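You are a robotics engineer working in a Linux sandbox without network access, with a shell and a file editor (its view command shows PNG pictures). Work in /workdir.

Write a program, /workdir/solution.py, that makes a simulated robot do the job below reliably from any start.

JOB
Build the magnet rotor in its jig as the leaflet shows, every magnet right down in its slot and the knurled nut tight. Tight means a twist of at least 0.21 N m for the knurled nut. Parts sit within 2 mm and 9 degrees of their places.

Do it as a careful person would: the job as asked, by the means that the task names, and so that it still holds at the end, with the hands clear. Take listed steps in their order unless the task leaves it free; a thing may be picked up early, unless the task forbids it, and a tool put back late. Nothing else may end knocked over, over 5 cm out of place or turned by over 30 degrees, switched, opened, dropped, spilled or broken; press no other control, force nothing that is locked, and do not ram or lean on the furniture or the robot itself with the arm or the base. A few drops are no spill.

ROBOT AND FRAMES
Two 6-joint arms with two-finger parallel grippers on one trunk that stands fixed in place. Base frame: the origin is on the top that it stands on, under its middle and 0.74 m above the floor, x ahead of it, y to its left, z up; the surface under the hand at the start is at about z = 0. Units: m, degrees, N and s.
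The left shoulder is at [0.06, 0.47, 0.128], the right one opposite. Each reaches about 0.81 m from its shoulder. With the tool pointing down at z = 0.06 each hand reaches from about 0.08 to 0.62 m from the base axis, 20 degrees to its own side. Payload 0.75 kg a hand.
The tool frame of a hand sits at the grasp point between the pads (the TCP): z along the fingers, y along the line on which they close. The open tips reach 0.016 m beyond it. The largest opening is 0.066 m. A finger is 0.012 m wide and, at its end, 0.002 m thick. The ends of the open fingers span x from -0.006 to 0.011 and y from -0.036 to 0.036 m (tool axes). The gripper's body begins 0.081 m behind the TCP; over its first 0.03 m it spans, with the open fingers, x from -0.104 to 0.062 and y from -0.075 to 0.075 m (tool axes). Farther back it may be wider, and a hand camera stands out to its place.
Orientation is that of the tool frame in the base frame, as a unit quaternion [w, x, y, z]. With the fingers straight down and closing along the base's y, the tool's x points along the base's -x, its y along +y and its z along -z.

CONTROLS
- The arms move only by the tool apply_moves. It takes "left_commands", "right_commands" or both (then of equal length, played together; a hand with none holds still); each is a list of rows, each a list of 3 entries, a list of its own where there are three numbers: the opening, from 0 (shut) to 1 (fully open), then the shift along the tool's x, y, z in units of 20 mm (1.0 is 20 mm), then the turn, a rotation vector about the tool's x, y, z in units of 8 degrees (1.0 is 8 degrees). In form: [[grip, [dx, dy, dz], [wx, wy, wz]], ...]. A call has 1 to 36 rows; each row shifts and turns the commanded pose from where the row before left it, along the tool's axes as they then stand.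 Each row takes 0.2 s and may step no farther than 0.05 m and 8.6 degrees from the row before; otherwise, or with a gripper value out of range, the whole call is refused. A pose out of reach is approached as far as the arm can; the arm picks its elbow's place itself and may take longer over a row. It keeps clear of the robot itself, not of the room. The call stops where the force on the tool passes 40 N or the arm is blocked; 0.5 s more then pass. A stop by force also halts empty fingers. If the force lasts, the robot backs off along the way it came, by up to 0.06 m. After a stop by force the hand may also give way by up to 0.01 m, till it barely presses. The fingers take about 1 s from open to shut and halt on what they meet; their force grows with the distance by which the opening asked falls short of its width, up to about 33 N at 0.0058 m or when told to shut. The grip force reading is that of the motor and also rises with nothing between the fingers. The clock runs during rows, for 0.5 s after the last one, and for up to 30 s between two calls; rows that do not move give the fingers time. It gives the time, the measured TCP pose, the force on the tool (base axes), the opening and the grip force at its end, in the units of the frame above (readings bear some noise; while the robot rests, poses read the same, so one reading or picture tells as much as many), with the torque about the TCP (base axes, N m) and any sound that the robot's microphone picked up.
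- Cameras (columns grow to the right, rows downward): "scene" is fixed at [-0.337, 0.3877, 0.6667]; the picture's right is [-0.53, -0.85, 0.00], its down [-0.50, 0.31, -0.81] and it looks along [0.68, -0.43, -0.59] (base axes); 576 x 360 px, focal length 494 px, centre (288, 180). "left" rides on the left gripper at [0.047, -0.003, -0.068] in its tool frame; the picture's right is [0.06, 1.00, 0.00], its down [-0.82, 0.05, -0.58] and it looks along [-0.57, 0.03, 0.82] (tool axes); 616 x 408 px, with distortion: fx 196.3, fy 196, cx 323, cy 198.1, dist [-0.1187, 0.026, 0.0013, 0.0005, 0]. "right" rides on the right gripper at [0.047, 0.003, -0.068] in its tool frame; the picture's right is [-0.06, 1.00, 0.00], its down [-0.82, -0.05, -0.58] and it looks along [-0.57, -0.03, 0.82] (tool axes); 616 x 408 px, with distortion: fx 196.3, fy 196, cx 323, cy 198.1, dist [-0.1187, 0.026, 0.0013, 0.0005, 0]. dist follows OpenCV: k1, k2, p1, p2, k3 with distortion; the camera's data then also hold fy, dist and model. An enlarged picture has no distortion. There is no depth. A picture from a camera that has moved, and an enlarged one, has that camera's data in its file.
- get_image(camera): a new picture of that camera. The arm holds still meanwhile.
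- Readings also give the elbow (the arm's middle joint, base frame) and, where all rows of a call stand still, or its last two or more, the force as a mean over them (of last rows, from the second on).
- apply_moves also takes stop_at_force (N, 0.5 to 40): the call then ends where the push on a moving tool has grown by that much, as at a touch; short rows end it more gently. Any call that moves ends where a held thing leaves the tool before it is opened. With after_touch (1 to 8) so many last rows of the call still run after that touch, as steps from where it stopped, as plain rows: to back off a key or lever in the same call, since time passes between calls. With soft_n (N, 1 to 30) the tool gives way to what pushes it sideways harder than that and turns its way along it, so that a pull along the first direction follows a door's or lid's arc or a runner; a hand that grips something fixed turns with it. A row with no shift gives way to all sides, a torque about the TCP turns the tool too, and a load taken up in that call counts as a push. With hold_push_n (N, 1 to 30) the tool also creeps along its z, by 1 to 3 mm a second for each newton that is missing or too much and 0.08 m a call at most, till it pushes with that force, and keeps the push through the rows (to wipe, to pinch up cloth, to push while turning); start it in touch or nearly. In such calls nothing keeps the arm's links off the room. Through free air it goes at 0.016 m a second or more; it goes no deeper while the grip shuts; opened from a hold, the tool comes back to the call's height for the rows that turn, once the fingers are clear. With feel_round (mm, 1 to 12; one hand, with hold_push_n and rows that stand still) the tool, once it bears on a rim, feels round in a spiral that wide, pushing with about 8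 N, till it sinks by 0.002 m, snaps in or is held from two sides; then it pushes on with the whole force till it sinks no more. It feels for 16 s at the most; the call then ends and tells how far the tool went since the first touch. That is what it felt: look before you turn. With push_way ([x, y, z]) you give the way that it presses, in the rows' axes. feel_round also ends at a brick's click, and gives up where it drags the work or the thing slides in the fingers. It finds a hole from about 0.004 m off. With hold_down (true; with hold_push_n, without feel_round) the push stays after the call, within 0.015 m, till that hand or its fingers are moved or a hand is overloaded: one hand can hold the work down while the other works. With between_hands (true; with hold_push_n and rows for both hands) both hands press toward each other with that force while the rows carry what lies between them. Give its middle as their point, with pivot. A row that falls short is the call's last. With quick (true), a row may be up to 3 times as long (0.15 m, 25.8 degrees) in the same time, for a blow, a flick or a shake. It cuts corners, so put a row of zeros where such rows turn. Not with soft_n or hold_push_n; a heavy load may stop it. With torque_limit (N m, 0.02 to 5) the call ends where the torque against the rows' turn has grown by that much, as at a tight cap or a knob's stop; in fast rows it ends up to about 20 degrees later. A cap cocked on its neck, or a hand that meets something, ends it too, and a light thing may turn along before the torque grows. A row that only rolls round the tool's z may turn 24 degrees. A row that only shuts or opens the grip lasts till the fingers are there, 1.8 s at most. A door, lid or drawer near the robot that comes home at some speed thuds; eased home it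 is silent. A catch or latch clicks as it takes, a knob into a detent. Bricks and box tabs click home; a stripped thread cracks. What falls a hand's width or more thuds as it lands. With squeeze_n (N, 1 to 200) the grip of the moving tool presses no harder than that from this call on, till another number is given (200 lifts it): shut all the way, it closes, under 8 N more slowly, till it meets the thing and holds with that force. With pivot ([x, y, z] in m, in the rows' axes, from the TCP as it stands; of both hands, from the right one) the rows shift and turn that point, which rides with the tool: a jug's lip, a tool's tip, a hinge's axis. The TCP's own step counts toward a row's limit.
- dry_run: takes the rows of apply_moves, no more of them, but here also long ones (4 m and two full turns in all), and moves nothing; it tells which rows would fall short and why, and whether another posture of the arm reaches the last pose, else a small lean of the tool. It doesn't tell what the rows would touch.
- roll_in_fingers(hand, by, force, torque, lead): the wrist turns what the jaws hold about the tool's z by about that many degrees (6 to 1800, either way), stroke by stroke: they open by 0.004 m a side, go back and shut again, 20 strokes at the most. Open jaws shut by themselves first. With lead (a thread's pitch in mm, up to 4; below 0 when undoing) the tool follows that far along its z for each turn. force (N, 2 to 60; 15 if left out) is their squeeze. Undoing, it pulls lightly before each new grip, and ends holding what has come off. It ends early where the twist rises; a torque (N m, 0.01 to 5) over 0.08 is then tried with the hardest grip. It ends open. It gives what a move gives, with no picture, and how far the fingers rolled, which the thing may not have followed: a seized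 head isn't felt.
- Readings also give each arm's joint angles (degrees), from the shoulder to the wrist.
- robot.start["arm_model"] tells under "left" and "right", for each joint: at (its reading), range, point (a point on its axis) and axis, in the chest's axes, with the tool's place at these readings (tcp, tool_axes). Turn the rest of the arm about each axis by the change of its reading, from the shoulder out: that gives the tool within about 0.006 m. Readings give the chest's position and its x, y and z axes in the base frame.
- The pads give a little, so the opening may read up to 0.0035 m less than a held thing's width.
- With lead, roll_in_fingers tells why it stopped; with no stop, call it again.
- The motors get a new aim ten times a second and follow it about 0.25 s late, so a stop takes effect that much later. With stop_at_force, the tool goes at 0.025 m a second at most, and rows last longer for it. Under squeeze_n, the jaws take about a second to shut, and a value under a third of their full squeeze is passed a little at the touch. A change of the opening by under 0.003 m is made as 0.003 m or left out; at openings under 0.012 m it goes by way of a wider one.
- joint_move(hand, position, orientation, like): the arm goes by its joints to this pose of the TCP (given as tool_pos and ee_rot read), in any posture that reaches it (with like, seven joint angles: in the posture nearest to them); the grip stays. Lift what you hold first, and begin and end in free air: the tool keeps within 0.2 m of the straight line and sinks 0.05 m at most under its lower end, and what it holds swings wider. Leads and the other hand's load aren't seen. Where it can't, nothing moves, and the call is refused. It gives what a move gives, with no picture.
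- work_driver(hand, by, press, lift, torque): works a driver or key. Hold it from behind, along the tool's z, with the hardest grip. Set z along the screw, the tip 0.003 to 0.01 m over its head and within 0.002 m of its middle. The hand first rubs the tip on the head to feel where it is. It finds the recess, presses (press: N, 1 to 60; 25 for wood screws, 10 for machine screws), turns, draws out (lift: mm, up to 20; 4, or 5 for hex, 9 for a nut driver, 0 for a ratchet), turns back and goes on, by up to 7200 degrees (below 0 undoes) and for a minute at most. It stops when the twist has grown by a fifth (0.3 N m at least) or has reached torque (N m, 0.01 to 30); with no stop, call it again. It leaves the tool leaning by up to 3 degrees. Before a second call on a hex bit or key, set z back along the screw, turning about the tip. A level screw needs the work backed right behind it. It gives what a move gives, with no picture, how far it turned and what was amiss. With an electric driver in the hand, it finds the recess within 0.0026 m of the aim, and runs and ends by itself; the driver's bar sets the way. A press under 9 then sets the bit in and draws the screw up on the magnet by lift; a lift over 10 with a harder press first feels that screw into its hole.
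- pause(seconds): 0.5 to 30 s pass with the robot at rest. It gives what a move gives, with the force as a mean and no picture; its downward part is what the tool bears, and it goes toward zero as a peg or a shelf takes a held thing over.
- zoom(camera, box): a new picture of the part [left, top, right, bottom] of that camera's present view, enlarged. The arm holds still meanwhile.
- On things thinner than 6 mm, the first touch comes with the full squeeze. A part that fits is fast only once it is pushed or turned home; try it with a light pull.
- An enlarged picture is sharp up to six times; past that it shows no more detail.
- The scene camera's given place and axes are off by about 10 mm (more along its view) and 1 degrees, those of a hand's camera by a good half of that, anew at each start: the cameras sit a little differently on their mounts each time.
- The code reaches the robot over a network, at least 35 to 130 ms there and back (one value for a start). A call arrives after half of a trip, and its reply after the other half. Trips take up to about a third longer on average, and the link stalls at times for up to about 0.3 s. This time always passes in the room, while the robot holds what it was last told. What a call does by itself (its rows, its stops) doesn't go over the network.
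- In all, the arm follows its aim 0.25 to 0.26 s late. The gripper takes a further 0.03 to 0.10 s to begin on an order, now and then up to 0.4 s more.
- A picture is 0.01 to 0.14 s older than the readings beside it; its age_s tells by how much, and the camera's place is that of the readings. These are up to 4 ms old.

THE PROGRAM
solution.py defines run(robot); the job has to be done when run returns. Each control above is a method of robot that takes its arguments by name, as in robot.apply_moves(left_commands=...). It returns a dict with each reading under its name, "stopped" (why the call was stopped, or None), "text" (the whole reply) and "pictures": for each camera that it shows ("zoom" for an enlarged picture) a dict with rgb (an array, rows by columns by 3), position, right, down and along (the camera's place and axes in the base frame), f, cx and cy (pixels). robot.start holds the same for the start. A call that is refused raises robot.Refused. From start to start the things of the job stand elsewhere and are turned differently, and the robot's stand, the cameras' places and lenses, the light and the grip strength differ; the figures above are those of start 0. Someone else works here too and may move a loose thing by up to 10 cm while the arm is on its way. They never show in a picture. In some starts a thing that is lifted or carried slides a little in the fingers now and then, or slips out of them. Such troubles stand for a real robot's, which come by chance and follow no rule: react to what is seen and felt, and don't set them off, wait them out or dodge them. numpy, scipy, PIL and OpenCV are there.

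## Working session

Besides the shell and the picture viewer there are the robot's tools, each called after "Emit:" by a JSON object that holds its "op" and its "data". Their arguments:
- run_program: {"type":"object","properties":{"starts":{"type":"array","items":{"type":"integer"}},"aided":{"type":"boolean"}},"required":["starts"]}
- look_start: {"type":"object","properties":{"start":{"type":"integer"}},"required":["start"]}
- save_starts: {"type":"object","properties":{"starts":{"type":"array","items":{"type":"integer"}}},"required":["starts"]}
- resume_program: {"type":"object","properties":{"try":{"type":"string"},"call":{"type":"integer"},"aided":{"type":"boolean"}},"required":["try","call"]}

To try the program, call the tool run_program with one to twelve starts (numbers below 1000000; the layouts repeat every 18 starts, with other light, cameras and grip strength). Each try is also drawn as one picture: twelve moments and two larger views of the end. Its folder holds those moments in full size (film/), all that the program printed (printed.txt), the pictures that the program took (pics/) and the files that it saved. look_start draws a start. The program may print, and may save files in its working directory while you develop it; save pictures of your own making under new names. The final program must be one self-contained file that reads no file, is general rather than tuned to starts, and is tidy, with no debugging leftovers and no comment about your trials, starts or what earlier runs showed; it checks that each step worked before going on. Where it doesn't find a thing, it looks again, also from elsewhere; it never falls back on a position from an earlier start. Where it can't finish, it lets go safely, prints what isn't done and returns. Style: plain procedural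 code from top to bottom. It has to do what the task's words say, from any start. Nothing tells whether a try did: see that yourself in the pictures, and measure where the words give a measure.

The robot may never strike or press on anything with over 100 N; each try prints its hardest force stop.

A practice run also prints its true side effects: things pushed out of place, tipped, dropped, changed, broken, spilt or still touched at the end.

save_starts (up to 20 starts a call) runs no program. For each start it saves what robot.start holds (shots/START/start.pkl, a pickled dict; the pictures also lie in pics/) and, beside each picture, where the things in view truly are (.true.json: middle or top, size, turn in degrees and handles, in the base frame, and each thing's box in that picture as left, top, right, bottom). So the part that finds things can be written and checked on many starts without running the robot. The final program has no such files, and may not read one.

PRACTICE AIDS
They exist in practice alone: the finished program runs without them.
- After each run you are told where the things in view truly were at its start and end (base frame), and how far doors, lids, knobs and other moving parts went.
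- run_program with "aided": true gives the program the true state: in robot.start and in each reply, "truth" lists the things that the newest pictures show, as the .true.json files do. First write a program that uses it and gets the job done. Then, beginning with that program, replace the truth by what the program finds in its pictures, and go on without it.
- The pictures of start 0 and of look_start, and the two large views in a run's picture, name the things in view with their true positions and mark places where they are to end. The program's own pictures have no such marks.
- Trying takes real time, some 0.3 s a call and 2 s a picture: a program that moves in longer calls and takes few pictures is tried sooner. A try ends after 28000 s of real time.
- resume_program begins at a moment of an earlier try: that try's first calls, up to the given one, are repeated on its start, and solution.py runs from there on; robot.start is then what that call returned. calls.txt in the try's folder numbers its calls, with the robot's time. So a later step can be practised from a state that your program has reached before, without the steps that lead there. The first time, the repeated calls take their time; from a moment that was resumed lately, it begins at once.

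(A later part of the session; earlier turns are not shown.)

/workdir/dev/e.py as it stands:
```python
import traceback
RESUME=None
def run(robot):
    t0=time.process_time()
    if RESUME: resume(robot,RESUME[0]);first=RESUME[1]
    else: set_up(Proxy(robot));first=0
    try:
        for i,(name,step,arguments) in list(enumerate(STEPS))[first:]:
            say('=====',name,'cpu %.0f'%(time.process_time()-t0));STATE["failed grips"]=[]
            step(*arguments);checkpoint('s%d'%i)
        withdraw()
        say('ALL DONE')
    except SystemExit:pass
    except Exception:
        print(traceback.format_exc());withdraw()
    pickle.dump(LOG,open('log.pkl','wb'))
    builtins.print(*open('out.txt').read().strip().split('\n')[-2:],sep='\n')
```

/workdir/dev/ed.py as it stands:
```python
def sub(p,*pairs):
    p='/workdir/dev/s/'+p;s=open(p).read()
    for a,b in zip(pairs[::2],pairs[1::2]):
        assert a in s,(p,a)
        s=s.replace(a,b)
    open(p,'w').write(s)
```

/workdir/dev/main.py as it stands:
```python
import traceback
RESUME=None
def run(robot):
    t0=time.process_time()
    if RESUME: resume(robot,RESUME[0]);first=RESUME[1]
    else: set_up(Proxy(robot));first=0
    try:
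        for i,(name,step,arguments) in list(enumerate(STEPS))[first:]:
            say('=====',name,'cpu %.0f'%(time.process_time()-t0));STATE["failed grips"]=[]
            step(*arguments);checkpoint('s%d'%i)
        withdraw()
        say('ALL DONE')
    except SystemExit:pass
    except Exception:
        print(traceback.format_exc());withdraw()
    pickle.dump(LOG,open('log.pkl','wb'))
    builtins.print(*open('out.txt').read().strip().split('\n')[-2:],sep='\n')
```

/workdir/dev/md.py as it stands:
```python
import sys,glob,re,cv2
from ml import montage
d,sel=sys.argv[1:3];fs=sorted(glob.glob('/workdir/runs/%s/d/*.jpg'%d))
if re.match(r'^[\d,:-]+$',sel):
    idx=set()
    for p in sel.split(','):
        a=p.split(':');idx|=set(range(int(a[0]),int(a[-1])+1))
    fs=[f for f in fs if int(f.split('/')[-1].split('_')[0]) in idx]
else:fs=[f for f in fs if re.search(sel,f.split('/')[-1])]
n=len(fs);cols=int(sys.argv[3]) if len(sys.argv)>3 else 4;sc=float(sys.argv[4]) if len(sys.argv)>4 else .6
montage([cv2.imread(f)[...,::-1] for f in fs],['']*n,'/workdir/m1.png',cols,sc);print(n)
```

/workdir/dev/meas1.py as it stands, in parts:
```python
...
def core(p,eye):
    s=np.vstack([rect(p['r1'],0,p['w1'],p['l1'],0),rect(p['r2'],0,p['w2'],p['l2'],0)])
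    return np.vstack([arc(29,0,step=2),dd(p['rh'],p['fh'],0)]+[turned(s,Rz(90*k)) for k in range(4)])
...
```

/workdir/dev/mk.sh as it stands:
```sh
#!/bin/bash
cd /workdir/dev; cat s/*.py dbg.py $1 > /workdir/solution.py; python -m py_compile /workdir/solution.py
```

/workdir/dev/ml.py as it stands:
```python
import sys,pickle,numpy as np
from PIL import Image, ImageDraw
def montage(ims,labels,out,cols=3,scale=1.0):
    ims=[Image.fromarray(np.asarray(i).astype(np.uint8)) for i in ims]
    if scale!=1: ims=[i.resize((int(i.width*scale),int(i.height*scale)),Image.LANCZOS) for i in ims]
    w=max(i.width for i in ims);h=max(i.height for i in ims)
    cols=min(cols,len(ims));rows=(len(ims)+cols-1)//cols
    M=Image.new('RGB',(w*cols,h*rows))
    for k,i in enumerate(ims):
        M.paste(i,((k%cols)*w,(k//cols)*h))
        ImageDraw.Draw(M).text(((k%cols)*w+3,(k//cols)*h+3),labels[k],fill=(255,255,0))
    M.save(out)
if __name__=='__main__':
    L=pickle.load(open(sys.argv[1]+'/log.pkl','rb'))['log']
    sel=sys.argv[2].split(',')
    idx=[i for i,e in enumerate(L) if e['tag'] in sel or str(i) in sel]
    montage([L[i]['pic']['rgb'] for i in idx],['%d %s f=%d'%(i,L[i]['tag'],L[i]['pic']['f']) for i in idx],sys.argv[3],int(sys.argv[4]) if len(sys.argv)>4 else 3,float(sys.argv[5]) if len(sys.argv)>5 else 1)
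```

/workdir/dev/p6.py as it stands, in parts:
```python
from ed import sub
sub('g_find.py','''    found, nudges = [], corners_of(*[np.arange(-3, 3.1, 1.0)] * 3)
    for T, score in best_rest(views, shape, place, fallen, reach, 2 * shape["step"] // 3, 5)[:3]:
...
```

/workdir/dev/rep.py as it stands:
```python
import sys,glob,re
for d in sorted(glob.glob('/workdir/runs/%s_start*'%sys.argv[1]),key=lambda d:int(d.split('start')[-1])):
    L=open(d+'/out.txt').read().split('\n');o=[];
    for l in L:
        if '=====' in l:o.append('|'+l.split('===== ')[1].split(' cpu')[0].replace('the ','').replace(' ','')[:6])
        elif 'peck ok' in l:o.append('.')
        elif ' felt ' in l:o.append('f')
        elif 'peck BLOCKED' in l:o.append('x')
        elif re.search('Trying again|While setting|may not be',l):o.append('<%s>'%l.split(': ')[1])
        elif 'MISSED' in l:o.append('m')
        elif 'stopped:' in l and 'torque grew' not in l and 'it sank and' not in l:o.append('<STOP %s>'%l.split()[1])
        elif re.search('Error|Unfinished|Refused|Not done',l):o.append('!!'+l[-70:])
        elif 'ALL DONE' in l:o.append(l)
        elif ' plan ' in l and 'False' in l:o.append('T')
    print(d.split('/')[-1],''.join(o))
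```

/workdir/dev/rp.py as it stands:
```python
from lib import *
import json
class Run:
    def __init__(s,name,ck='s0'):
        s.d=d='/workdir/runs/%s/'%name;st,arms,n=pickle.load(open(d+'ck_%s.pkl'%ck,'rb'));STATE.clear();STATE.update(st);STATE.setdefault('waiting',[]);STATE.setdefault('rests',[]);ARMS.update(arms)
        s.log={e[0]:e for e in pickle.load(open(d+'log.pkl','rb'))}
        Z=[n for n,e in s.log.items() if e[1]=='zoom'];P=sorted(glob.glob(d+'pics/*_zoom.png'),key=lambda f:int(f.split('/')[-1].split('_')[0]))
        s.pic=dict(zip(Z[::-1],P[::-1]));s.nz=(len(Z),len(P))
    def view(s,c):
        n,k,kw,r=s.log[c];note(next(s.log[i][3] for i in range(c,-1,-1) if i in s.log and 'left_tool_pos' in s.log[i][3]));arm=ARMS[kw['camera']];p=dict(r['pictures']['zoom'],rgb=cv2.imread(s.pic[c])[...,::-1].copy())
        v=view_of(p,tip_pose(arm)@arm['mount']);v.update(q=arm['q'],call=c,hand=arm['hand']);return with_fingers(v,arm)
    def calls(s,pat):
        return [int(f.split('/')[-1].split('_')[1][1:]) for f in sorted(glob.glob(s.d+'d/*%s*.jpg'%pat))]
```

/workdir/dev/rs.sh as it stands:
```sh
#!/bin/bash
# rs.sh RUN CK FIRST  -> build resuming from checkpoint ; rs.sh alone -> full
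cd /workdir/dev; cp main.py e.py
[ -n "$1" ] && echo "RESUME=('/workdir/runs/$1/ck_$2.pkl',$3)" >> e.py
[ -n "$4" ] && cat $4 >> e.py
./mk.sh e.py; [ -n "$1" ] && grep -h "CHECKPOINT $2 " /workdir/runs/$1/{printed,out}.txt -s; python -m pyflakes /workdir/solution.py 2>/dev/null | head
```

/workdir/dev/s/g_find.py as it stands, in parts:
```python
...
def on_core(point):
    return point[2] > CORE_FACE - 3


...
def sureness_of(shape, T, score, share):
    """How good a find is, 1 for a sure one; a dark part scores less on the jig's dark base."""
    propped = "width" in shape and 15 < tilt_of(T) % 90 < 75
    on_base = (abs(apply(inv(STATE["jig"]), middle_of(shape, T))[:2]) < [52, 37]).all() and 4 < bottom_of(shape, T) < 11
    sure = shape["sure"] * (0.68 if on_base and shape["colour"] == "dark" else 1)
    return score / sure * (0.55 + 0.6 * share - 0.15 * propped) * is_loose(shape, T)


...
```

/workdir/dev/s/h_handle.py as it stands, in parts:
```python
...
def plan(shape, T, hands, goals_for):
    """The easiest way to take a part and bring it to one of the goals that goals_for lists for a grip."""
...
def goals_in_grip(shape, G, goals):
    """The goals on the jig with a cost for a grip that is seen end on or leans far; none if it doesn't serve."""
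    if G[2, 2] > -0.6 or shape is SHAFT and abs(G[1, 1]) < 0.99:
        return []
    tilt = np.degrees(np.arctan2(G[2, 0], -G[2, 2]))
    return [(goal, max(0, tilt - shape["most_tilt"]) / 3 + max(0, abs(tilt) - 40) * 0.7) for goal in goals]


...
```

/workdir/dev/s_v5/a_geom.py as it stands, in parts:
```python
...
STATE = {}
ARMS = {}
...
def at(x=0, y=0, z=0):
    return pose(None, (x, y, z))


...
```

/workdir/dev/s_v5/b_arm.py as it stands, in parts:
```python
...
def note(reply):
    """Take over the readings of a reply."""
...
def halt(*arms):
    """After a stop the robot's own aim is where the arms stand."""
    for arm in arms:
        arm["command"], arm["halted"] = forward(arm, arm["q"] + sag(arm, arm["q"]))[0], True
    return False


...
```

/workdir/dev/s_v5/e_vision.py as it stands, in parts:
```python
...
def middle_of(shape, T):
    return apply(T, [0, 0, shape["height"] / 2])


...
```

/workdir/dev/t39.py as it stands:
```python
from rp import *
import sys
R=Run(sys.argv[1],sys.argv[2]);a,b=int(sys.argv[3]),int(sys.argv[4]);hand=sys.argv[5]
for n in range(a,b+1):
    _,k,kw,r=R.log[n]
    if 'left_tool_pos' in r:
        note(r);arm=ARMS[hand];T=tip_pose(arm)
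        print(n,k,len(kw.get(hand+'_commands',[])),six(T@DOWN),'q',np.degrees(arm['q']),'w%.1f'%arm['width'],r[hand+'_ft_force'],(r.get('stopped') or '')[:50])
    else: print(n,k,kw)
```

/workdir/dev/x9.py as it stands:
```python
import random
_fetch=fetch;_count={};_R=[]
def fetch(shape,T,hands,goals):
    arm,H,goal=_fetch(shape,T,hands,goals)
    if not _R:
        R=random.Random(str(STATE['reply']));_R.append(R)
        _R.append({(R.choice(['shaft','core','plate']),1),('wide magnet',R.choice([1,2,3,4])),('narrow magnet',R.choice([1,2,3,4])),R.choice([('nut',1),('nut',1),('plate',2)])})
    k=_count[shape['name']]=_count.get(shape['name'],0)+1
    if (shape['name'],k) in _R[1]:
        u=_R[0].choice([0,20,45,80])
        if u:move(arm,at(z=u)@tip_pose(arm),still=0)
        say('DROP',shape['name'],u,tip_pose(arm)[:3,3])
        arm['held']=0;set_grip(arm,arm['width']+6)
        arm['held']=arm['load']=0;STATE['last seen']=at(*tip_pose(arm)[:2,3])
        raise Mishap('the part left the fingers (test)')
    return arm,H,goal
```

```bash
cd /workdir/dev; python - <<'E'
from ed import sub
sub('g_find.py','''a dark part scores less on the jig's dark base."""''','''a dark part scores less on the jig's dark base and on the core."""''',
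'''(0.68 if on_base and shape["colour"] == "dark" else 1)''','''(0.68 if on_base and shape["colour"] == "dark" else 0.9 if on_core(T[:3, 3]) else 1)''')
sub('g_find.py','''    sure = shape["sure"] * (0.68 if on_base and shape["colour"] == "dark" else 0.9 if on_core(T[:3, 3]) else 1)
''','''    ease = 0.68 if on_base and shape["colour"] == "dark" else 0.9 if on_core(middle_of(shape, T)) else 1
''','score / sure * (0.55','score / shape["sure"] / ease * (0.55')
E
cat > x11.py <<'E'
_insert=insert;_n=[0];_ck=checkpoint
def insert(arm,T,entry,end,enough,feels=3):
    _n[0]+=1
    if _n[0]==1:T=at(*(0.5*T[:2,2]))@T;feels=3
    return _insert(arm,T,entry,end,enough,feels)
def checkpoint(name):
    _ck(name)
    if name=='m22_0':raise SystemExit
E
./rs.sh 062_start316 s4 5 x11.py
```

```text
CHECKPOINT s4 call 388 t 712.5
```

Emit:
{"op": "resume_program", "data": {"try": "062_start316", "call": 388}}

```text
start 316: the program ran to its end; ended at 758 s after 30 calls; force stops 0; side effects: none; picture: runs/063_start316/film.png
truly, at the start (base frame, m): rotor shaft middle [0.375, 0.001, 0.042], turned 45.0 degrees; brass end plate middle [0.35, 0.309, 0.018], turned -90.0 degrees; brass end plate middle [0.35, 0.221, 0.018], turned -90.0 degrees; slotted rotor core middle [0.117, 0.088, 0.015], turned 94.0 degrees; wide magnet middle [0.343, -0.109, 0.019], turned -90.0 degrees; wide magnet middle [0.343, -0.153, 0.019], turned -90.0 degrees; wide magnet middle [0.343, -0.197, 0.019], turned -90.0 degrees; wide magnet middle [0.343, -0.241, 0.019], turned -90.0 degrees; narrow magnet middle [0.283, -0.109, 0.019], turned -90.0 degrees; narrow magnet middle [0.283, -0.153, 0.019], turned -90.0 degrees; narrow magnet middle [0.283, -0.197, 0.019],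 turned -90.0 degrees; narrow magnet middle [0.283, -0.241, 0.019], turned -90.0 degrees; knurled nut middle [0.261, 0.124, 0.008], turned -69.0 degrees; leaflet middle [0.561, 0.049, 0.133], turned -87.0 degrees
truly, at the end (base frame, m): rotor shaft middle [0.285, 0.05, 0.05], turned 88.0 degrees; brass end plate middle [0.35, 0.309, 0.018], turned -90.0 degrees; brass end plate middle [0.285, 0.05, 0.038], turned -91.0 degrees; slotted rotor core middle [0.285, 0.05, 0.055], turned -91.0 degrees; wide magnet middle [0.285, 0.036, 0.055], turned -1.0 degrees; wide magnet middle [0.299, 0.049, 0.055], turned -92.0 degrees; wide magnet middle [0.285, 0.064, 0.055], turned -2.0 degrees; wide magnet middle [0.271, 0.05, 0.055], turned -91.0 degrees; narrow magnet middle [0.285, 0.028, 0.055], turned 179.0 degrees; narrow magnet middle [0.283, -0.153, 0.019], turned -90.0 degrees; narrow magnet middle [0.283, -0.197, 0.019], turned -90.0 degrees; narrow magnet middle [0.283, -0.241, 0.019], turned -90.0 degrees; knurled nut middle [0.261, 0.124, 0.008], turned -69.0 degrees; leaflet middle [0.561, 0.049, 0.133], turned -87.0 degrees
[418 758s] slot 0.47 0 0
CHECKPOINT m22_0 call 418 t 757.9
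```

```bash
cd /workdir/dev; cat > x12.py <<'E'
_fetch=fetch;_n=[0];_ck=checkpoint
def fetch(shape,T,hands,goals):
    _n[0]+=1
    if _n[0]>1:return _fetch(shape,T,hands,goals)
    cost,arm,T,G,width,goal=plan(shape,T,hands,lambda G:goals_in_grip(shape,G,goals))
    note(STATE['robot'].start);halt(*ARMS.values())
    arm.update(held=width,grip=0.0,part=(shape,inv(G)));STATE['last seen']=T
    return arm,inv(G),goal
def checkpoint(name):
    _ck(name)
    if name=='m22_0':raise SystemExit
E
./rs.sh 062_start316 s4 5 x12.py
```

```text
CHECKPOINT s4 call 388 t 712.5
```

Emit:
{"op": "resume_program", "data": {"try": "062_start316", "call": 415}}

```text
start 316: the program ran to its end; ended at 893 s after 69 calls; force stops 0; side effects: none; picture: runs/064_start316/film.png
truly, at the start (base frame, m): rotor shaft middle [0.375, 0.001, 0.042], turned 45.0 degrees; brass end plate middle [0.35, 0.309, 0.018], turned -90.0 degrees; brass end plate middle [0.35, 0.221, 0.018], turned -90.0 degrees; slotted rotor core middle [0.117, 0.088, 0.015], turned 94.0 degrees; wide magnet middle [0.343, -0.109, 0.019], turned -90.0 degrees; wide magnet middle [0.343, -0.153, 0.019], turned -90.0 degrees; wide magnet middle [0.343, -0.197, 0.019], turned -90.0 degrees; wide magnet middle [0.343, -0.241, 0.019], turned -90.0 degrees; narrow magnet middle [0.283, -0.109, 0.019], turned -90.0 degrees; narrow magnet middle [0.283, -0.153, 0.019], turned -90.0 degrees; narrow magnet middle [0.283, -0.197, 0.019], turned -90.0 degrees; narrow magnet middle [0.283, -0.241, 0.019], turned -90.0 degrees; knurled nut middle [0.261, 0.124, 0.008], turned -69.0 degrees; leaflet middle [0.561, 0.049, 0.133], turned -87.0 degrees
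truly, at the end (base frame, m): rotor shaft middle [0.285, 0.05, 0.05], turned 90.0 degrees; brass end plate middle [0.35, 0.309, 0.018], turned -90.0 degrees; brass end plate middle [0.285, 0.05, 0.038], turned -89.0 degrees; slotted rotor core middle [0.285, 0.05, 0.055], turned -88.0 degrees; wide magnet middle [0.285, 0.036, 0.055], turned 2.0 degrees; wide magnet middle [0.299, 0.05, 0.055], turned -89.0 degrees; wide magnet middle [0.285, 0.064, 0.055], turned 1.0 degrees; wide magnet middle [0.271, 0.049, 0.055], turned -89.0 degrees; narrow magnet middle [0.286, 0.028, 0.055], turned -178.0 degrees; narrow magnet middle [0.283, -0.153, 0.019], turned -90.0 degrees; narrow magnet middle [0.283, -0.197, 0.019], turned -90.0 degrees; narrow magnet middle [0.283, -0.241, 0.019], turned -90.0 degrees; knurled nut middle [0.261, 0.124, 0.008], turned -69.0 degrees; leaflet middle [0.561, 0.049, 0.133], turned -87.0 degrees
[457 893s] slot 0.46 0 0
CHECKPOINT m22_0 call 457 t 892.7
```

```bash
cd /workdir/runs; cut -c1-200 064_start316/out.txt | head -60
```

```text
[388 712s] ===== the narrow magnets cpu 0
     socket 0.84 1.8,0.4,-0.0,0.8 socket 0.94 1.7,0.2,-0.2,1.7 0.55/0.60/0.86/1.07
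[393 774s] in hand narrow magnet 0.72 [  0.09  45.99  -0.08   1.33   0.23  -0.13]
Trying again: the narrow magnet has swivelled in the fingers
[395 778s] turning place 17.255141875631285 [  0.00   0.00 120.00 180.00 -230.00   0.00]
     1.41/1.34/1.34
[398 791s] in hand narrow magnet 0.99 [ -0.17   2.01   0.39   0.39  -0.15  -0.75]
     3:-0.0,-0.9,-0.4 -1:0.3,0.4,2.4 socket 0.93 1.9,-0.6,0.3,1.2 socket 0.95 1.8,0.4,-0.2,0.9
[412 814s] slot 0.10 0 0
[421 838s] confirm narrow magnet [180.17 -229.98   0.01] tilt 90 score 1.07 share 0.82
[421 838s] plan narrow magnet right True cost 26.8 w 12.9 [-22.60 -46.99 -57.65 176.91 -224.11   5.25] [ 31.39  31.25 -86.23 286.74  24.96  61.23]
     at6 0.6
[433 858s] shut [  0.29  -0.08  -1.04] w 11.9
[434 860s] post [128.05 -46.61  81.58 145.62 164.55 207.89]
     socket 0.84 1.9,-0.1,-0.1,1.4 socket 0.92 1.7,0.4,-0.3,1.4 1.11/1.10/1.08
[440 872s] in hand narrow magnet 0.91 [  1.91   0.03   0.44  -0.72   0.19  -0.46]
     aim -0.4,-0.3 aim 0.0,0.2 28:0.2,0.3,1.0 24:0.3,0.3,0.5 19:0.2,0.2,0.6 14:0.2,0.1,0.5 11:-0.1,0.5,0.5
[451 887s] peck ok
     socket 0.98 1.5,0.3,-0.3,1.5 socket 0.98 1.7,0.1,-0.3,1.2
[457 893s] slot 0.46 0 0
CHECKPOINT m22_0 call 457 t 892.7
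```

```bash
cd /workdir/dev; ./rs.sh "" "" "" x9.py
```

```text
(no output)
```

Emit:
{"op": "run_program", "data": {"starts": [296,303,298,291,299,302]}}

```text
start 296: the program ran to its end; ended at 1018 s after 538 calls; force stops 0; side effects: none; picture: runs/065_start296/film.png
truly, at the start (base frame, m): rotor shaft middle [0.365, -0.015, 0.042], turned -88.0 degrees; brass end plate middle [0.35, 0.309, 0.018], turned -90.0 degrees; brass end plate middle [0.35, 0.221, 0.018], turned -90.0 degrees; slotted rotor core middle [0.168, 0.063, 0.015], turned 110.0 degrees; wide magnet middle [0.343, -0.109, 0.019], turned -90.0 degrees; wide magnet middle [0.343, -0.153, 0.019], turned -90.0 degrees; wide magnet middle [0.343, -0.197, 0.019], turned -90.0 degrees; wide magnet middle [0.343, -0.241, 0.019], turned -90.0 degrees; narrow magnet middle [0.283, -0.109, 0.019], turned -90.0 degrees; narrow magnet middle [0.283, -0.153, 0.019], turned -90.0 degrees; narrow magnet middle [0.283, -0.197, 0.019], turned -90.0 degrees; narrow magnet middle [0.283, -0.241, 0.019], turned -90.0 degrees; knurled nut middle [0.267, 0.338, 0.008], turned 112.0 degrees; leaflet middle [0.606, -0.039, 0.133], turned -85.0 degrees
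truly, at the end (base frame, m): rotor shaft middle [0.285, 0.05, 0.05], turned 90.0 degrees; brass end plate middle [0.285, 0.05, 0.038], turned -100.0 degrees; brass end plate middle [0.35, 0.221, 0.018], turned -90.0 degrees; slotted rotor core middle [0.286, 0.05, 0.088], turned -2.0 degrees; wide magnet middle [0.286, 0.004, 0.011], turned -24.0 degrees; wide magnet middle [0.284, 0.035, 0.114], turned -3.0 degrees; wide magnet middle [0.343, -0.197, 0.019], turned -90.0 degrees; wide magnet middle [0.343, -0.241, 0.019], turned -90.0 degrees; narrow magnet middle [0.283, -0.109, 0.019], turned -90.0 degrees; narrow magnet middle [0.283, -0.153, 0.019], turned -90.0 degrees; narrow magnet middle [0.283, -0.197, 0.019], turned -90.0 degrees; narrow magnet middle [0.283, -0.241, 0.019], turned -90.0 degrees; knurled nut middle [0.267, 0.338, 0.008], turned 112.0 degrees
    raise Mishap("the " + socket["name"] + " isn't to be seen")
<run_path>.Mishap: the core isn't to be seen

start 303: the program ran to its end; ended at 2107 s after 1038 calls; force stops 0; side effects: none; picture: runs/065_start303/film.png
truly, at the start (base frame, m): rotor shaft middle [0.053, 0.072, 0.042], turned -52.0 degrees; brass end plate middle [0.25, 0.359, 0.018], turned -90.0 degrees; brass end plate middle [0.25, 0.271, 0.018], turned -90.0 degrees; slotted rotor core middle [0.205, 0.483, 0.015], turned 97.0 degrees; wide magnet middle [0.243, -0.059, 0.019], turned -90.0 degrees; wide magnet middle [0.243, -0.103, 0.019], turned -90.0 degrees; wide magnet middle [0.243, -0.147, 0.019], turned -90.0 degrees; wide magnet middle [0.243, -0.191, 0.019], turned -90.0 degrees; narrow magnet middle [0.183, -0.059, 0.019], turned -90.0 degrees; narrow magnet middle [0.183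, -0.103, 0.019], turned -90.0 degrees; narrow magnet middle [0.183, -0.147, 0.019], turned -90.0 degrees; narrow magnet middle [0.183, -0.191, 0.019], turned -90.0 degrees; knurled nut middle [0.063, 0.151, 0.008], turned 106.0 degrees; leaflet middle [0.472, 0.18, 0.133], turned -94.0 degrees
truly, at the end (base frame, m): rotor shaft middle [0.185, 0.1, 0.05], turned 88.0 degrees; brass end plate middle [0.185, 0.1, 0.038], turned -78.0 degrees; brass end plate middle [0.185, 0.1, 0.072], turned 176.0 degrees; slotted rotor core middle [0.185, 0.1, 0.055], turned -95.0 degrees; wide magnet middle [0.184, 0.086, 0.055], turned -5.0 degrees; wide magnet middle [0.199, 0.099, 0.055], turned -94.0 degrees; wide magnet middle [0.186, 0.114, 0.055], turned 175.0 degrees; wide magnet middle [0.171, 0.101, 0.055], turned -94.0 degrees; narrow magnet middle [0.183, 0.078, 0.055], turned 175.0 degrees; narrow magnet middle [0.207, 0.098, 0.055], turned -95.0 degrees; narrow magnet middle [0.187, 0.123, 0.055], turned 176.0 degrees; narrow magnet middle [0.162, 0.102, 0.055], turned -96.0 degrees; knurled nut middle [0.185, 0.1, 0.082], turned 6.0 degrees; leaflet middle [0.472, 0.18, 0.133], turned -94.0 degrees
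CHECKPOINT s8 call 1032 t 2094.2
[1038 2107s] ALL DONE

start 298: the program ran to its end; ended at 1544 s after 911 calls; force stops 0; side effects: none; picture: runs/065_start298/film.png
truly, at the start (base frame, m): rotor shaft middle [0.375, 0.001, 0.042], turned 45.0 degrees; brass end plate middle [0.35, 0.309, 0.018], turned -90.0 degrees; brass end plate middle [0.35, 0.221, 0.018], turned -90.0 degrees; slotted rotor core middle [0.117, 0.088, 0.015], turned 94.0 degrees; wide magnet middle [0.343, -0.109, 0.019], turned -90.0 degrees; wide magnet middle [0.343, -0.153, 0.019], turned -90.0 degrees; wide magnet middle [0.343, -0.197, 0.019], turned -90.0 degrees; wide magnet middle [0.343, -0.241, 0.019], turned -90.0 degrees; narrow magnet middle [0.283, -0.109, 0.019], turned -90.0 degrees; narrow magnet middle [0.283, -0.153, 0.019], turned -90.0 degrees; narrow magnet middle [0.283, -0.197, 0.019], turned -90.0 degrees; narrow magnet middle [0.283, -0.241, 0.019], turned -90.0 degrees; knurled nut middle [0.261, 0.124, 0.008], turned -69.0 degrees; leaflet middle [0.561, 0.049, 0.133], turned -87.0 degrees
truly, at the end (base frame, m): rotor shaft middle [0.285, 0.05, 0.05], turned 90.0 degrees; brass end plate middle [0.285, 0.05, 0.038], turned 91.0 degrees; brass end plate middle [0.35, 0.221, 0.018], turned -90.0 degrees; slotted rotor core middle [0.285, 0.05, 0.055], turned -88.0 degrees; wide magnet middle [0.285, 0.036, 0.055], turned -179.0 degrees; wide magnet middle [0.299, 0.05, 0.055], turned -89.0 degrees; wide magnet middle [0.284, 0.064, 0.055], turned 1.0 degrees; wide magnet middle [0.271, 0.049, 0.055], turned -89.0 degrees; narrow magnet middle [0.286, 0.027, 0.055], turned 0.0 degrees; narrow magnet middle [0.308, 0.05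, 0.055], turned -87.0 degrees; narrow magnet middle [0.285, 0.072, 0.055], turned 3.0 degrees; narrow magnet middle [0.302, -0.249, 0.017], turned -126.0 degrees; knurled nut middle [0.261, 0.124, 0.008], turned -69.0 degrees
    raise Unfinished("a " + shape["name"] + " isn't in its slot")
<run_path>.Unfinished: a narrow magnet isn't in its slot

start 291: the program ran to its end; ended at 2228 s after 1213 calls; force stops 0; side effects: none; picture: runs/065_start291/film.png
truly, at the start (base frame, m): rotor shaft middle [0.422, 0.081, 0.042], turned 126.0 degrees; brass end plate middle [0.35, 0.359, 0.018], turned -90.0 degrees; brass end plate middle [0.35, 0.271, 0.018], turned -90.0 degrees; slotted rotor core middle [0.069, 0.273, 0.015], turned 5.0 degrees; wide magnet middle [0.343, -0.059, 0.019], turned -90.0 degrees; wide magnet middle [0.343, -0.103, 0.019], turned -90.0 degrees; wide magnet middle [0.343, -0.147, 0.019], turned -90.0 degrees; wide magnet middle [0.343, -0.191, 0.019], turned -90.0 degrees; narrow magnet middle [0.283, -0.059, 0.019], turned -90.0 degrees; narrow magnet middle [0.283, -0.103, 0.019], turned -90.0 degrees; narrow magnet middle [0.283, -0.147, 0.019], turned -90.0 degrees; narrow magnet middle [0.283, -0.191, 0.019], turned -90.0 degrees; knurled nut middle [0.228, 0.188, 0.008], turned -145.0 degrees; leaflet middle [0.607, 0.118, 0.133], turned -92.0 degrees
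truly, at the end (base frame, m): rotor shaft middle [0.285, 0.1, 0.05], turned 88.0 degrees; brass end plate middle [0.285, 0.1, 0.072], turned -79.0 degrees; brass end plate middle [0.285, 0.1, 0.038], turned -8.0 degrees; slotted rotor core middle [0.285, 0.1, 0.055], turned -94.0 degrees; wide magnet middle [0.284, 0.086, 0.055], turned -4.0 degrees; wide magnet middle [0.299, 0.099, 0.055], turned 87.0 degrees; wide magnet middle [0.286, 0.114, 0.055], turned -4.0 degrees; wide magnet middle [0.271, 0.101, 0.055], turned -94.0 degrees; narrow magnet middle [0.283, 0.078, 0.055], turned 176.0 degrees; narrow magnet middle [0.307, 0.098, 0.055], turned -94.0 degrees; narrow magnet middle [0.287, 0.123, 0.055], turned -4.0 degrees; narrow magnet middle [0.263, 0.102, 0.055], turned 86.0 degrees; knurled nut middle [0.285, 0.1, 0.082], turned 126.0 degrees
CHECKPOINT s8 call 1208 t 2220.0
[1213 2228s] ALL DONE

start 299: the program ran to its end; ended at 1857 s after 1024 calls; force stops 0; side effects: none; picture: runs/065_start299/film.png
truly, at the start (base frame, m): rotor shaft middle [0.255, 0.348, 0.042], turned -105.0 degrees; brass end plate middle [0.35, 0.309, 0.018], turned -90.0 degrees; brass end plate middle [0.35, 0.221, 0.018], turned -90.0 degrees; slotted rotor core middle [0.15, 0.34, 0.015], turned 79.0 degrees; wide magnet middle [0.343, -0.109, 0.019], turned -90.0 degrees; wide magnet middle [0.343, -0.153, 0.019], turned -90.0 degrees; wide magnet middle [0.343, -0.197, 0.019], turned -90.0 degrees; wide magnet middle [0.343, -0.241, 0.019], turned -90.0 degrees; narrow magnet middle [0.283, -0.109, 0.019], turned -90.0 degrees; narrow magnet middle [0.283, -0.153, 0.019], turned -90.0 degrees; narrow magnet middle [0.283, -0.197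, 0.019], turned -90.0 degrees; narrow magnet middle [0.283, -0.241, 0.019], turned -90.0 degrees; knurled nut middle [0.176, 0.106, 0.008], turned 111.0 degrees; leaflet middle [0.599, -0.077, 0.133], turned -83.0 degrees
truly, at the end (base frame, m): rotor shaft middle [0.285, 0.05, 0.05], turned 90.0 degrees; brass end plate middle [0.285, 0.05, 0.038], turned -100.0 degrees; brass end plate middle [0.285, 0.05, 0.072], turned -74.0 degrees; slotted rotor core middle [0.285, 0.05, 0.055], turned -94.0 degrees; wide magnet middle [0.284, 0.036, 0.055], turned -4.0 degrees; wide magnet middle [0.299, 0.049, 0.055], turned -94.0 degrees; wide magnet middle [0.286, 0.064, 0.055], turned -4.0 degrees; wide magnet middle [0.271, 0.051, 0.055], turned -94.0 degrees; narrow magnet middle [0.283, 0.028, 0.055], turned 176.0 degrees; narrow magnet middle [0.307, 0.048, 0.055], turned -93.0 degrees; narrow magnet middle [0.286, 0.072, 0.055], turned -3.0 degrees; narrow magnet middle [0.263, 0.051, 0.055], turned -94.0 degrees; knurled nut middle [0.285, 0.05, 0.082], turned 69.0 degrees
CHECKPOINT s8 call 1019 t 1849.5
[1024 1857s] ALL DONE

start 302: the program ran to its end; ended at 1676 s after 952 calls; force stops 0; side effects: none; picture: runs/065_start302/film.png
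truly, at the start (base frame, m): rotor shaft middle [0.368, 0.128, 0.042], turned 144.0 degrees; brass end plate middle [0.35, 0.309, 0.018], turned -90.0 degrees; brass end plate middle [0.35, 0.221, 0.018], turned -90.0 degrees; slotted rotor core middle [0.195, 0.466, 0.015], turned 56.0 degrees; wide magnet middle [0.343, -0.109, 0.019], turned -90.0 degrees; wide magnet middle [0.343, -0.153, 0.019], turned -90.0 degrees; wide magnet middle [0.343, -0.197, 0.019], turned -90.0 degrees; wide magnet middle [0.343, -0.241, 0.019], turned -90.0 degrees; narrow magnet middle [0.283, -0.109, 0.019], turned -90.0 degrees; narrow magnet middle [0.283, -0.153, 0.019], turned -90.0 degrees; narrow magnet middle [0.283, -0.197, 0.019], turned -90.0 degrees; narrow magnet middle [0.283, -0.241, 0.019], turned -90.0 degrees; knurled nut middle [0.161, 0.114, 0.008], turned 109.0 degrees; leaflet middle [0.582, 0.075, 0.133], turned -95.0 degrees
truly, at the end (base frame, m): rotor shaft middle [0.285, 0.05, 0.05], turned 88.0 degrees; brass end plate middle [0.285, 0.05, 0.072], turned -139.0 degrees; brass end plate middle [0.285, 0.05, 0.038], turned -79.0 degrees; slotted rotor core middle [0.285, 0.05, 0.055], turned -94.0 degrees; wide magnet middle [0.284, 0.036, 0.055], turned -4.0 degrees; wide magnet middle [0.299, 0.049, 0.055], turned -94.0 degrees; wide magnet middle [0.286, 0.064, 0.055], turned -4.0 degrees; wide magnet middle [0.271, 0.051, 0.055], turned 86.0 degrees; narrow magnet middle [0.283, 0.028, 0.055], turned 176.0 degrees; narrow magnet middle [0.308, 0.048, 0.055], turned -94.0 degrees; narrow magnet middle [0.287, 0.072, 0.055], turned 176.0 degrees; narrow magnet middle [0.262, 0.052, 0.055], turned -94.0 degrees; knurled nut middle [0.285,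 0.05, 0.082], turned 111.0 degrees
CHECKPOINT s8 call 947 t 1668.8
[952 1676s] ALL DONE
```

```bash
cd /workdir/dev; python rep.py 065
```

```text
065_start291 |findin|shaft.|lowerp<STOP 161><the part left the fingers>.|core<the part left the fingers (test)>T.|widema...<the part left the fingers (test)>Tx<the hand didn't get to the jig>.|narrowxxx.xxxfx.x.<the part left the fingers (test)><the narrow magnet isn't where it was>Txx.|upperp.|nut<the part left the fingers (test)>.|tighte[1213 2228s] ALL DONE
065_start296 |findin|shaft<the part left the fingers (test)>TT.|lowerp.|core.|widema.xxx<the core isn't to be seen><the part left the fingers (test)>x<the core isn't to be seen><STOP 524><the part left the fingers>
065_start298 |findin|shaft.|lowerp<the part left the fingers (test)>.|core<the core isn't where it was>.|widema<the part left the fingers (test)>T...x.|narrowx.xx.x.<the part left the fingers (test)>T<the fingers missed the narrow magnet><the fingers missed the narrow magnet>T<the fingers missed the narrow magnet>T<the fingers missed the narrow magnet><the fingers missed the narrow magnet>!!    raise Unfinished("a " + shape["name"] + " isn't in its slot")!!<run_path>.Unfinished: a narrow magnet isn't in its slot
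065_start299 |findin|shaft.|lowerp<STOP 167><the part left the fingers><the part left the fingers (test)>.|core.|widemax..<the part left the fingers (test)>T..|narrowxxxf...<the part left the fingers (test)>T.|upperp.|nut<the part left the fingers (test)>.|tighte[1024 1857s] ALL DONE
065_start302 |findin|shaftxx.|lowerp<the part left the fingers (test)>.|core.|widema...<the part left the fingers (test)>x.|narrow<the part left the fingers (test)>....|upperp.|nut<the part left the fingers (test)>.|tighte[952 1676s] ALL DONE
065_start303 |findin|shaftT<the part left the fingers (test)>TTTT.|lowerp.|core.|widemax..<the part left the fingers (test)>..|narrow.<the part left the fingers (test)>TT...|upperp.|nut<the part left the fingers (test)>.|tighte[1038 2107s] ALL DONE
```

```bash
cd /workdir/runs; for r in 291 299; do echo $r; awk '/===== the lower plate/,/===== the core/' 065_start$r/out.txt | cut -c1-200 | head -24; done; echo 296; awk '/===== the wide/,0' 065_start296/out.txt | grep -v "post" | cut -c1-220 | head -48
```

```text
291
[143 279s] ===== the lower plate cpu 22
[143 279s] candidates plate 1.15(339,270,15 t0) 1.14(339,358,18 t0) 1.12(338,271,21 t0) 1.11(340,358,19 t0) 1.04(338,359,19 t0)
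[147 289s] confirm plate [336.09 270.13  18.09] tilt 0 score 1.28 share 0.83
[147 289s] plan plate left True cost 2.7 w 58.0 [  0.00  -0.01 -90.00 336.09 270.13  15.80] [ -0.00  -0.00 -89.30 270.31  99.83  35.30]
     at6 0.8
[159 316s] shut [  0.16  -0.45   0.19] w 57.0
  [call 161 apply_moves stopped: stopped in row 1 (left hand): the held thing left the tool; the commanded pose is now the measured one]
Trying again: the part left the fingers
     z 4.0
[170 334s] on jig plate score 0.24 [  0.05  -0.33   0.00   0.80  -1.07   4.17]
[174 341s] confirm plate [324.08 267.30   6.74] tilt 31 score 0.25 share 0.21
[180 352s] candidates plate 1.12(294,286,5 t0) 1.03(335,359,17 t0) 0.48(538,0,26 t30) 0.38(342,381,0 t0) 0.35(498,3,13 t30)
[184 364s] confirm plate [293.96 286.38   7.25] tilt 9 score 1.12 share 0.67
[184 364s] plan plate left True cost 5.5 w 58.0 [ 29.39   0.04 -172.34 294.82 286.42   4.64] [  7.79   7.89 -89.05 270.30 100.35  35.35]
     at6 0.5
[196 388s] shut [ -0.85   0.34   0.01] w 57.0
     1.47/1.42/1.39
[201 397s] in hand plate 0.94 [ -0.21   1.04  -0.89  -0.32   0.06   0.27]
     aim 0.6,-0.3 aim -0.3,0.5 aim -0.2,0.2 55:0.1,-0.0,-0.2 51:0.3,-0.6,0.5 46:0.3,-0.4,-0.9 40:-0.0,-0.2,-1.5 34:0.7,-1.0,1.9 29:0.1,-0.8,-0.1 24:-0.2,-0.5,-0.7 18:-0.2,-0.3,-1.0 12:-0.2,-0.5,-0.9 7
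[222 423s] peck ok
     z -0.5
[229 436s] on jig plate score 1.15 [  0.97   0.12   0.00  -0.05   0.20  -0.12]
CHECKPOINT s2 call 229 t 435.5
[229 436s] ===== the core cpu 37
299
[150 278s] ===== the lower plate cpu 23
[150 278s] candidates plate 1.20(344,311,19 t0) 1.17(345,223,18 t0) 1.16(345,223,16 t0) 1.07(341,311,19 t0) 1.02(345,313,16 t0)
[154 288s] confirm plate [346.15 310.38  18.79] tilt 0 score 1.30 share 0.84
[154 288s] plan plate left True cost 3.2 w 58.0 [ -0.01  -0.00 -90.00 346.15 310.38  15.80] [ -0.00  -0.00 -89.34 282.86  51.52  35.30]
     at6 1.0
[166 317s] shut [ -0.11   0.50   0.25] w 57.2
  [call 167 apply_moves stopped: stopped in row 5 (left hand): the held thing left the tool; the commanded pose is now the measured one]
Trying again: the part left the fingers
     z 6.0
[176 333s] on jig plate score 0.18 [  1.13   0.12   0.00   0.08  -1.85   7.21]
[180 341s] confirm plate [346.19 309.61  18.79] tilt 0 score 1.27 share 0.87
[180 341s] plan plate left True cost 3.2 w 58.0 [ -0.00  -0.00 -90.00 346.19 309.61  15.80] [ -0.00  -0.00 -89.34 282.86  51.52  35.30]
     at6 1.9
[191 363s] shut [  0.75   0.33   0.71] w 57.1
[192 364s] DROP plate 0 [347.12 311.51  36.48]
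Trying again: the part left the fingers (test)
     z 6.0
[202 379s] on jig plate score 0.20 [ -1.27  -2.09   0.00   0.12  -1.66   5.83]
[206 388s] confirm plate [338.37 317.71  19.39] tilt 22 score 1.27 share 0.84
[206 388s] plan plate left True cost 8.4 w 58.0 [  3.66 -14.97 -75.04 338.84 317.62  17.23] [  7.79   7.89 -89.09 282.85  52.04  35.35]
     at6 1.1
[217 411s] shut [  1.59  -1.06   0.64] w 56.9
     1.47/1.43/1.40
[222 418s] in hand plate 0.95 [  0.43   0.34   1.23   0.57  -0.04  -0.03]
296
[324 635s] ===== the wide magnets cpu 97
[324 635s] candidates tray 0.76(315,-127,14 t0) 0.71(315,-173,15 t0) 0.67(316,-173,20 t0) 0.57(315,-172,18 t0) 0.57(316,-218,18 t0)
[329 678s] confirm tray [315.74 -172.75  16.82] tilt 0 score 1.10 share 0.98
[329 678s] plan wide magnet right True cost 11.2 w 18.9 [  0.09 -25.00   0.42 346.52 -106.52  25.28] [ 19.68 -19.56  88.78 285.18  39.29  60.78]
     at6 1.0
[340 694s] shut [ -0.36   0.72  -0.22] w 17.9
     socket 0.94 0.2,0.6,0.1,0.6 socket 0.97 0.2,0.9,0.1,1.8 1.38/1.35/1.34
[347 708s] in hand wide magnet 0.99 [ -0.38   0.03  -1.49   0.21   0.02  -0.32]
     aim 0.4,-0.5 aim 0.8,0.0 aim 0.8,-0.9 aim 0.7,-0.1 28:0.8,0.3,0.8 24:0.3,0.1,-0.4 19:0.0,0.3,0.5 13:0.3,0.5,0.7
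[363 728s] peck ok
     socket 0.96 0.1,0.5,0.3,1.5 socket 0.96 0.0,0.2,-0.1,0.7
[369 734s] slot 0.47 0 0
CHECKPOINT m14_0 call 369 t 733.5
[369 734s] plan wide magnet right True cost 11.9 w 18.9 [  0.09 -25.00   0.42 346.84 -150.52  25.28] [  0.08 -25.00   0.34 300.37  52.11  60.78]
     at6 0.4
[380 750s] shut [ -0.82   0.68  -0.19] w 17.8
     socket 0.92 0.1,-0.1,-0.4,0.5 socket 0.99 -0.0,0.4,0.0,1.2 1.34/1.29/1.32
[386 756s] in hand wide magnet 0.83 [  1.41  -7.19   0.41   1.29   0.26  -0.86]
     aim 0.3,0.8 aim -0.2,0.2 28:-0.4,-0.2,0.8 24:-0.1,0.4,4.9
[394 767s] peck BLOCKED
     socket 0.91 0.2,-0.3,0.0,0.7 socket 0.98 0.1,0.7,0.2,1.5 1.34/1.31/1.31
[400 771s] in hand wide magnet 0.85 [  1.08   0.17  -0.01  -0.08   0.23   0.05]
     aim -0.3,0.1 28:-0.4,0.2,1.9 24:0.2,-0.1,3.6 19:1.0,0.1,3.8 13:1.3,0.8,8.1
[407 782s] peck BLOCKED
     socket 0.91 0.5,-0.8,-0.2,0.2 socket 0.95 0.4,0.3,0.0,1.8 1.28/1.23/1.23
[413 787s] in hand wide magnet 0.81 [  0.01  -3.34   0.88  -0.02  -0.06  -0.28]
     aim 0.8,-0.0 aim -0.1,-0.2 28:0.1,-0.3,-0.1 24:0.6,0.2,-0.3 19:1.0,0.5,4.4
[422 799s] peck BLOCKED
Trying again: the core isn't to be seen
     socket 0.10 -5.0,1.1,4.0,5.1
[430 806s] turning place 17.358331322240556 [  0.00   0.00 120.00 180.00 -230.00   0.00]
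     1.45/1.34/1.37
[433 820s] in hand wide magnet 1.00 [ -2.23   2.52  -0.26  -2.07  -0.36   0.63]
     3:0.4,0.2,0.1 -1:0.2,1.2,2.2 socket 0.95 -2.5,-0.1,-0.5,0.7 socket 0.95 -2.6,-0.3,0.1,0.1
[447 845s] slot 0.05 0 0
[457 870s] confirm wide magnet [179.95 -228.38  17.05] tilt 0 score 1.26 share 1.00
[457 870s] plan wide magnet right True cost 2.0 w 18.9 [-13.38 -22.55 -60.32 180.56 -229.49  21.16] [  0.08 -25.00   0.34 300.37  52.11  60.78]
     at6 1.7
[468 888s] shut [  0.03  -0.45   0.97] w 17.8
[469 889s] DROP wide magnet 0 [181.19 -230.98  44.77]
Trying again: the part left the fingers (test)
     socket 0.96 -2.6,0.2,-0.2,0.7 socket 0.96 -2.6,-0.0,0.2,0.4
[480 911s] slot 0.05 1 0
[490 936s] confirm wide magnet [179.38 -228.66  16.29] tilt 0 score 1.28 share 0.97
[490 936s] plan wide magnet right True cost 2.0 w 18.9 [-13.39 -22.54 -60.41 179.99 -229.78  21.16] [  0.08 -25.00   0.34 300.37  52.11  60.78]
     at6 0.9
[501 954s] shut [ -0.08  -0.79   0.06] w 17.8
     socket 0.94 -2.6,-0.7,-0.0,0.5 socket 0.98 -2.7,0.2,-0.2,1.6 1.34/1.31/1.32
```

```bash
cd /workdir/runs; for f in 05[2-9]_start*/out.txt 06[0-5]_start*/out.txt; do awk -v f=${f%/out.txt} '/ plan /{p=$4" "$5" "$6} / shut /{s=$1; sh=$0} /held thing left/{r=$0; n=$2} /Trying again: the part left the fingers$/{gsub(/ +/," ",sh); print f, p, "|", sh, "| call", n}' $f; done; echo; awk '/DROP narrow/,0' 065_start298/out.txt | grep -E "DROP|plan|confirm|shut|Trying|in hand" | sed 's/  */ /g' | cut -c1-170 | head -44
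```

```text
057_start267 shaft left True | [140 264s] shut [ -0.41 0.25 -0.90] w 9.8 | call 142
058_start273 core left True | [615 1306s] shut [ 0.67 0.29 -0.13] w 57.7 | call 632
059_start290 wide magnet right | [291 544s] shut [ 1.70 0.17 0.93] w 16.3 | call 292
059_start291 wide magnet left | [363 694s] shut [ -0.07 0.46 0.50] w 17.7 | call 383
060_start299 wide magnet right | [313 590s] shut [ 0.34 0.04 0.64] w 18.0 | call 314
061_start297 plate left True | [162 308s] shut [ 0.53 -0.76 0.94] w 57.4 | call 182
065_start291 plate left True | [159 316s] shut [ 0.16 -0.45 0.19] w 57.0 | call 161
065_start299 plate left True | [166 317s] shut [ -0.11 0.50 0.25] w 57.2 | call 167

[736 1210s] DROP narrow magnet 45 [281.89 -238.85 97.69]
Trying again: the part left the fingers (test)
[756 1246s] confirm narrow magnet [300.22 -249.11 15.45] tilt 90 score 1.16 share 0.79
[756 1246s] plan narrow magnet right False cost 29.4 w 12.9 [ -0.51 -47.65 -36.85 294.76 -244.90 17.67] [ 23.51 40.73 -56.77 181.91 -231.27 21.75]
[767 1272s] shut [ -0.36 0.30 -1.69] w 0.0
Trying again: the fingers missed the narrow magnet
[786 1309s] confirm narrow magnet [299.38 -249.06 16.14] tilt 90 score 1.15 share 0.89
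[786 1309s] plan narrow magnet right True cost 31.5 w 12.9 [-51.71 10.91 137.62 293.57 -245.04 17.91] [ 0.02 -50.00 0.05 262.48 49.59 61.56]
[797 1328s] shut [ 0.44 -0.44 -0.57] w 0.0
Trying again: the fingers missed the narrow magnet
[816 1361s] confirm narrow magnet [300.54 -249.41 15.86] tilt 89 score 1.13 share 0.86
[816 1361s] plan narrow magnet right False cost 32.0 w 12.9 [ 0.45 -18.54 146.15 308.22 -253.69 14.87] [ -2.62 -4.53 -59.96 175.26 -222.62 1.25]
[827 1387s] shut [ 0.91 -0.20 0.28] w 0.0
Trying again: the fingers missed the narrow magnet
[846 1420s] confirm narrow magnet [299.33 -249.13 15.74] tilt 89 score 1.14 share 0.85
[846 1420s] plan narrow magnet right False cost 32.4 w 12.9 [ 11.21 -9.37 -33.91 307.46 -253.70 14.86] [ -2.62 -4.53 -59.96 185.02 -237.82 1.35]
[857 1445s] shut [ 0.18 0.99 0.08] w 0.0
Trying again: the fingers missed the narrow magnet
[876 1480s] confirm narrow magnet [299.51 -249.22 16.36] tilt 90 score 1.10 share 0.86
[876 1480s] plan narrow magnet right True cost 37.3 w 12.9 [-57.63 12.34 135.42 293.85 -245.30 18.47] [ 0.02 -45.00 0.05 262.17 49.55 61.38]
[887 1500s] shut [ -1.49 0.86 0.73] w 0.0
Trying again: the fingers missed the narrow magnet
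[906 1534s] confirm narrow magnet [302.27 -248.83 16.24] tilt 90 score 1.14 share 0.88
```

```bash
cd /workdir/dev; ls ../runs/065_start298/d | awk -F_ '{c=substr($2,2)+0; if(c>=750&&c<=830&&/narrow/)print}' | tr '\n' ' '; python md.py 065_start298 '_c(75[6-9]|76[0-9]|816|81[7-9]|82[0-7])_narrow' 4 0.6; python t39.py 065_start298 s4 822 828 right | cut -c1-220
```

```text
185_c752_narrowmagnet.jpg 186_c752_narrowmagnet.jpg 187_c756_narrowmagnet.jpg 188_c756_narrowmagnet.jpg 191_c760_narrowmagnet.jpg 192_c762_narrowmagnet.jpg 195_c782_narrowmagnet.jpg 196_c782_narrowmagnet.jpg 197_c786_narrowmagnet.jpg 198_c786_narrowmagnet.jpg 201_c790_narrowmagnet.jpg 202_c792_narrowmagnet.jpg 205_c812_narrowmagnet.jpg 206_c812_narrowmagnet.jpg 207_c816_narrowmagnet.jpg 208_c816_narrowmagnet.jpg 211_c820_narrowmagnet.jpg 212_c822_narrowmagnet.jpg 8
822 zoom {'camera': 'right', 'box': [283, 129, 369, 215]}
823 apply_moves 3 [  0.65 -18.73 146.22 308.47 -260.36  37.72] q [ 35.54  -2.82 130.42  11.80  42.14 -121.22] w34.0 [1.3, 1.2, 4.4] 
824 apply_moves 4 [  0.58 -18.57 145.91 310.21 -259.43  28.27] q [ 35.61  -1.21 130.77  12.11  40.24 -121.38] w34.0 [1.5, 0.0, 4.1] 
825 apply_moves 4 [  0.52 -18.45 145.97 310.97 -257.97  23.63] q [ 35.83  -0.32 130.79  12.18  39.34 -121.41] w34.0 [1.3, 0.7, 3.9] 
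826 apply_moves 1 [  0.56 -18.41 145.98 310.66 -258.07  23.43] q [ 35.84  -0.32 130.83  12.19  39.33 -121.41] w0.0 [0.1, -0.4, 3.6] 
827 apply_moves 2 [  0.56 -18.40 145.98 310.45 -258.18  23.23] q [ 35.85  -0.32 130.88  12.19  39.30 -121.41] w0.0 [0.5, 0.0, 3.0] 
828 apply_moves 0 [  0.61 -18.31 146.02 310.04 -258.28  22.93] q [ 35.89  -0.30 130.93  12.16  39.31 -121.39] w0.0 [0.9, -0.6, 2.6] 
```

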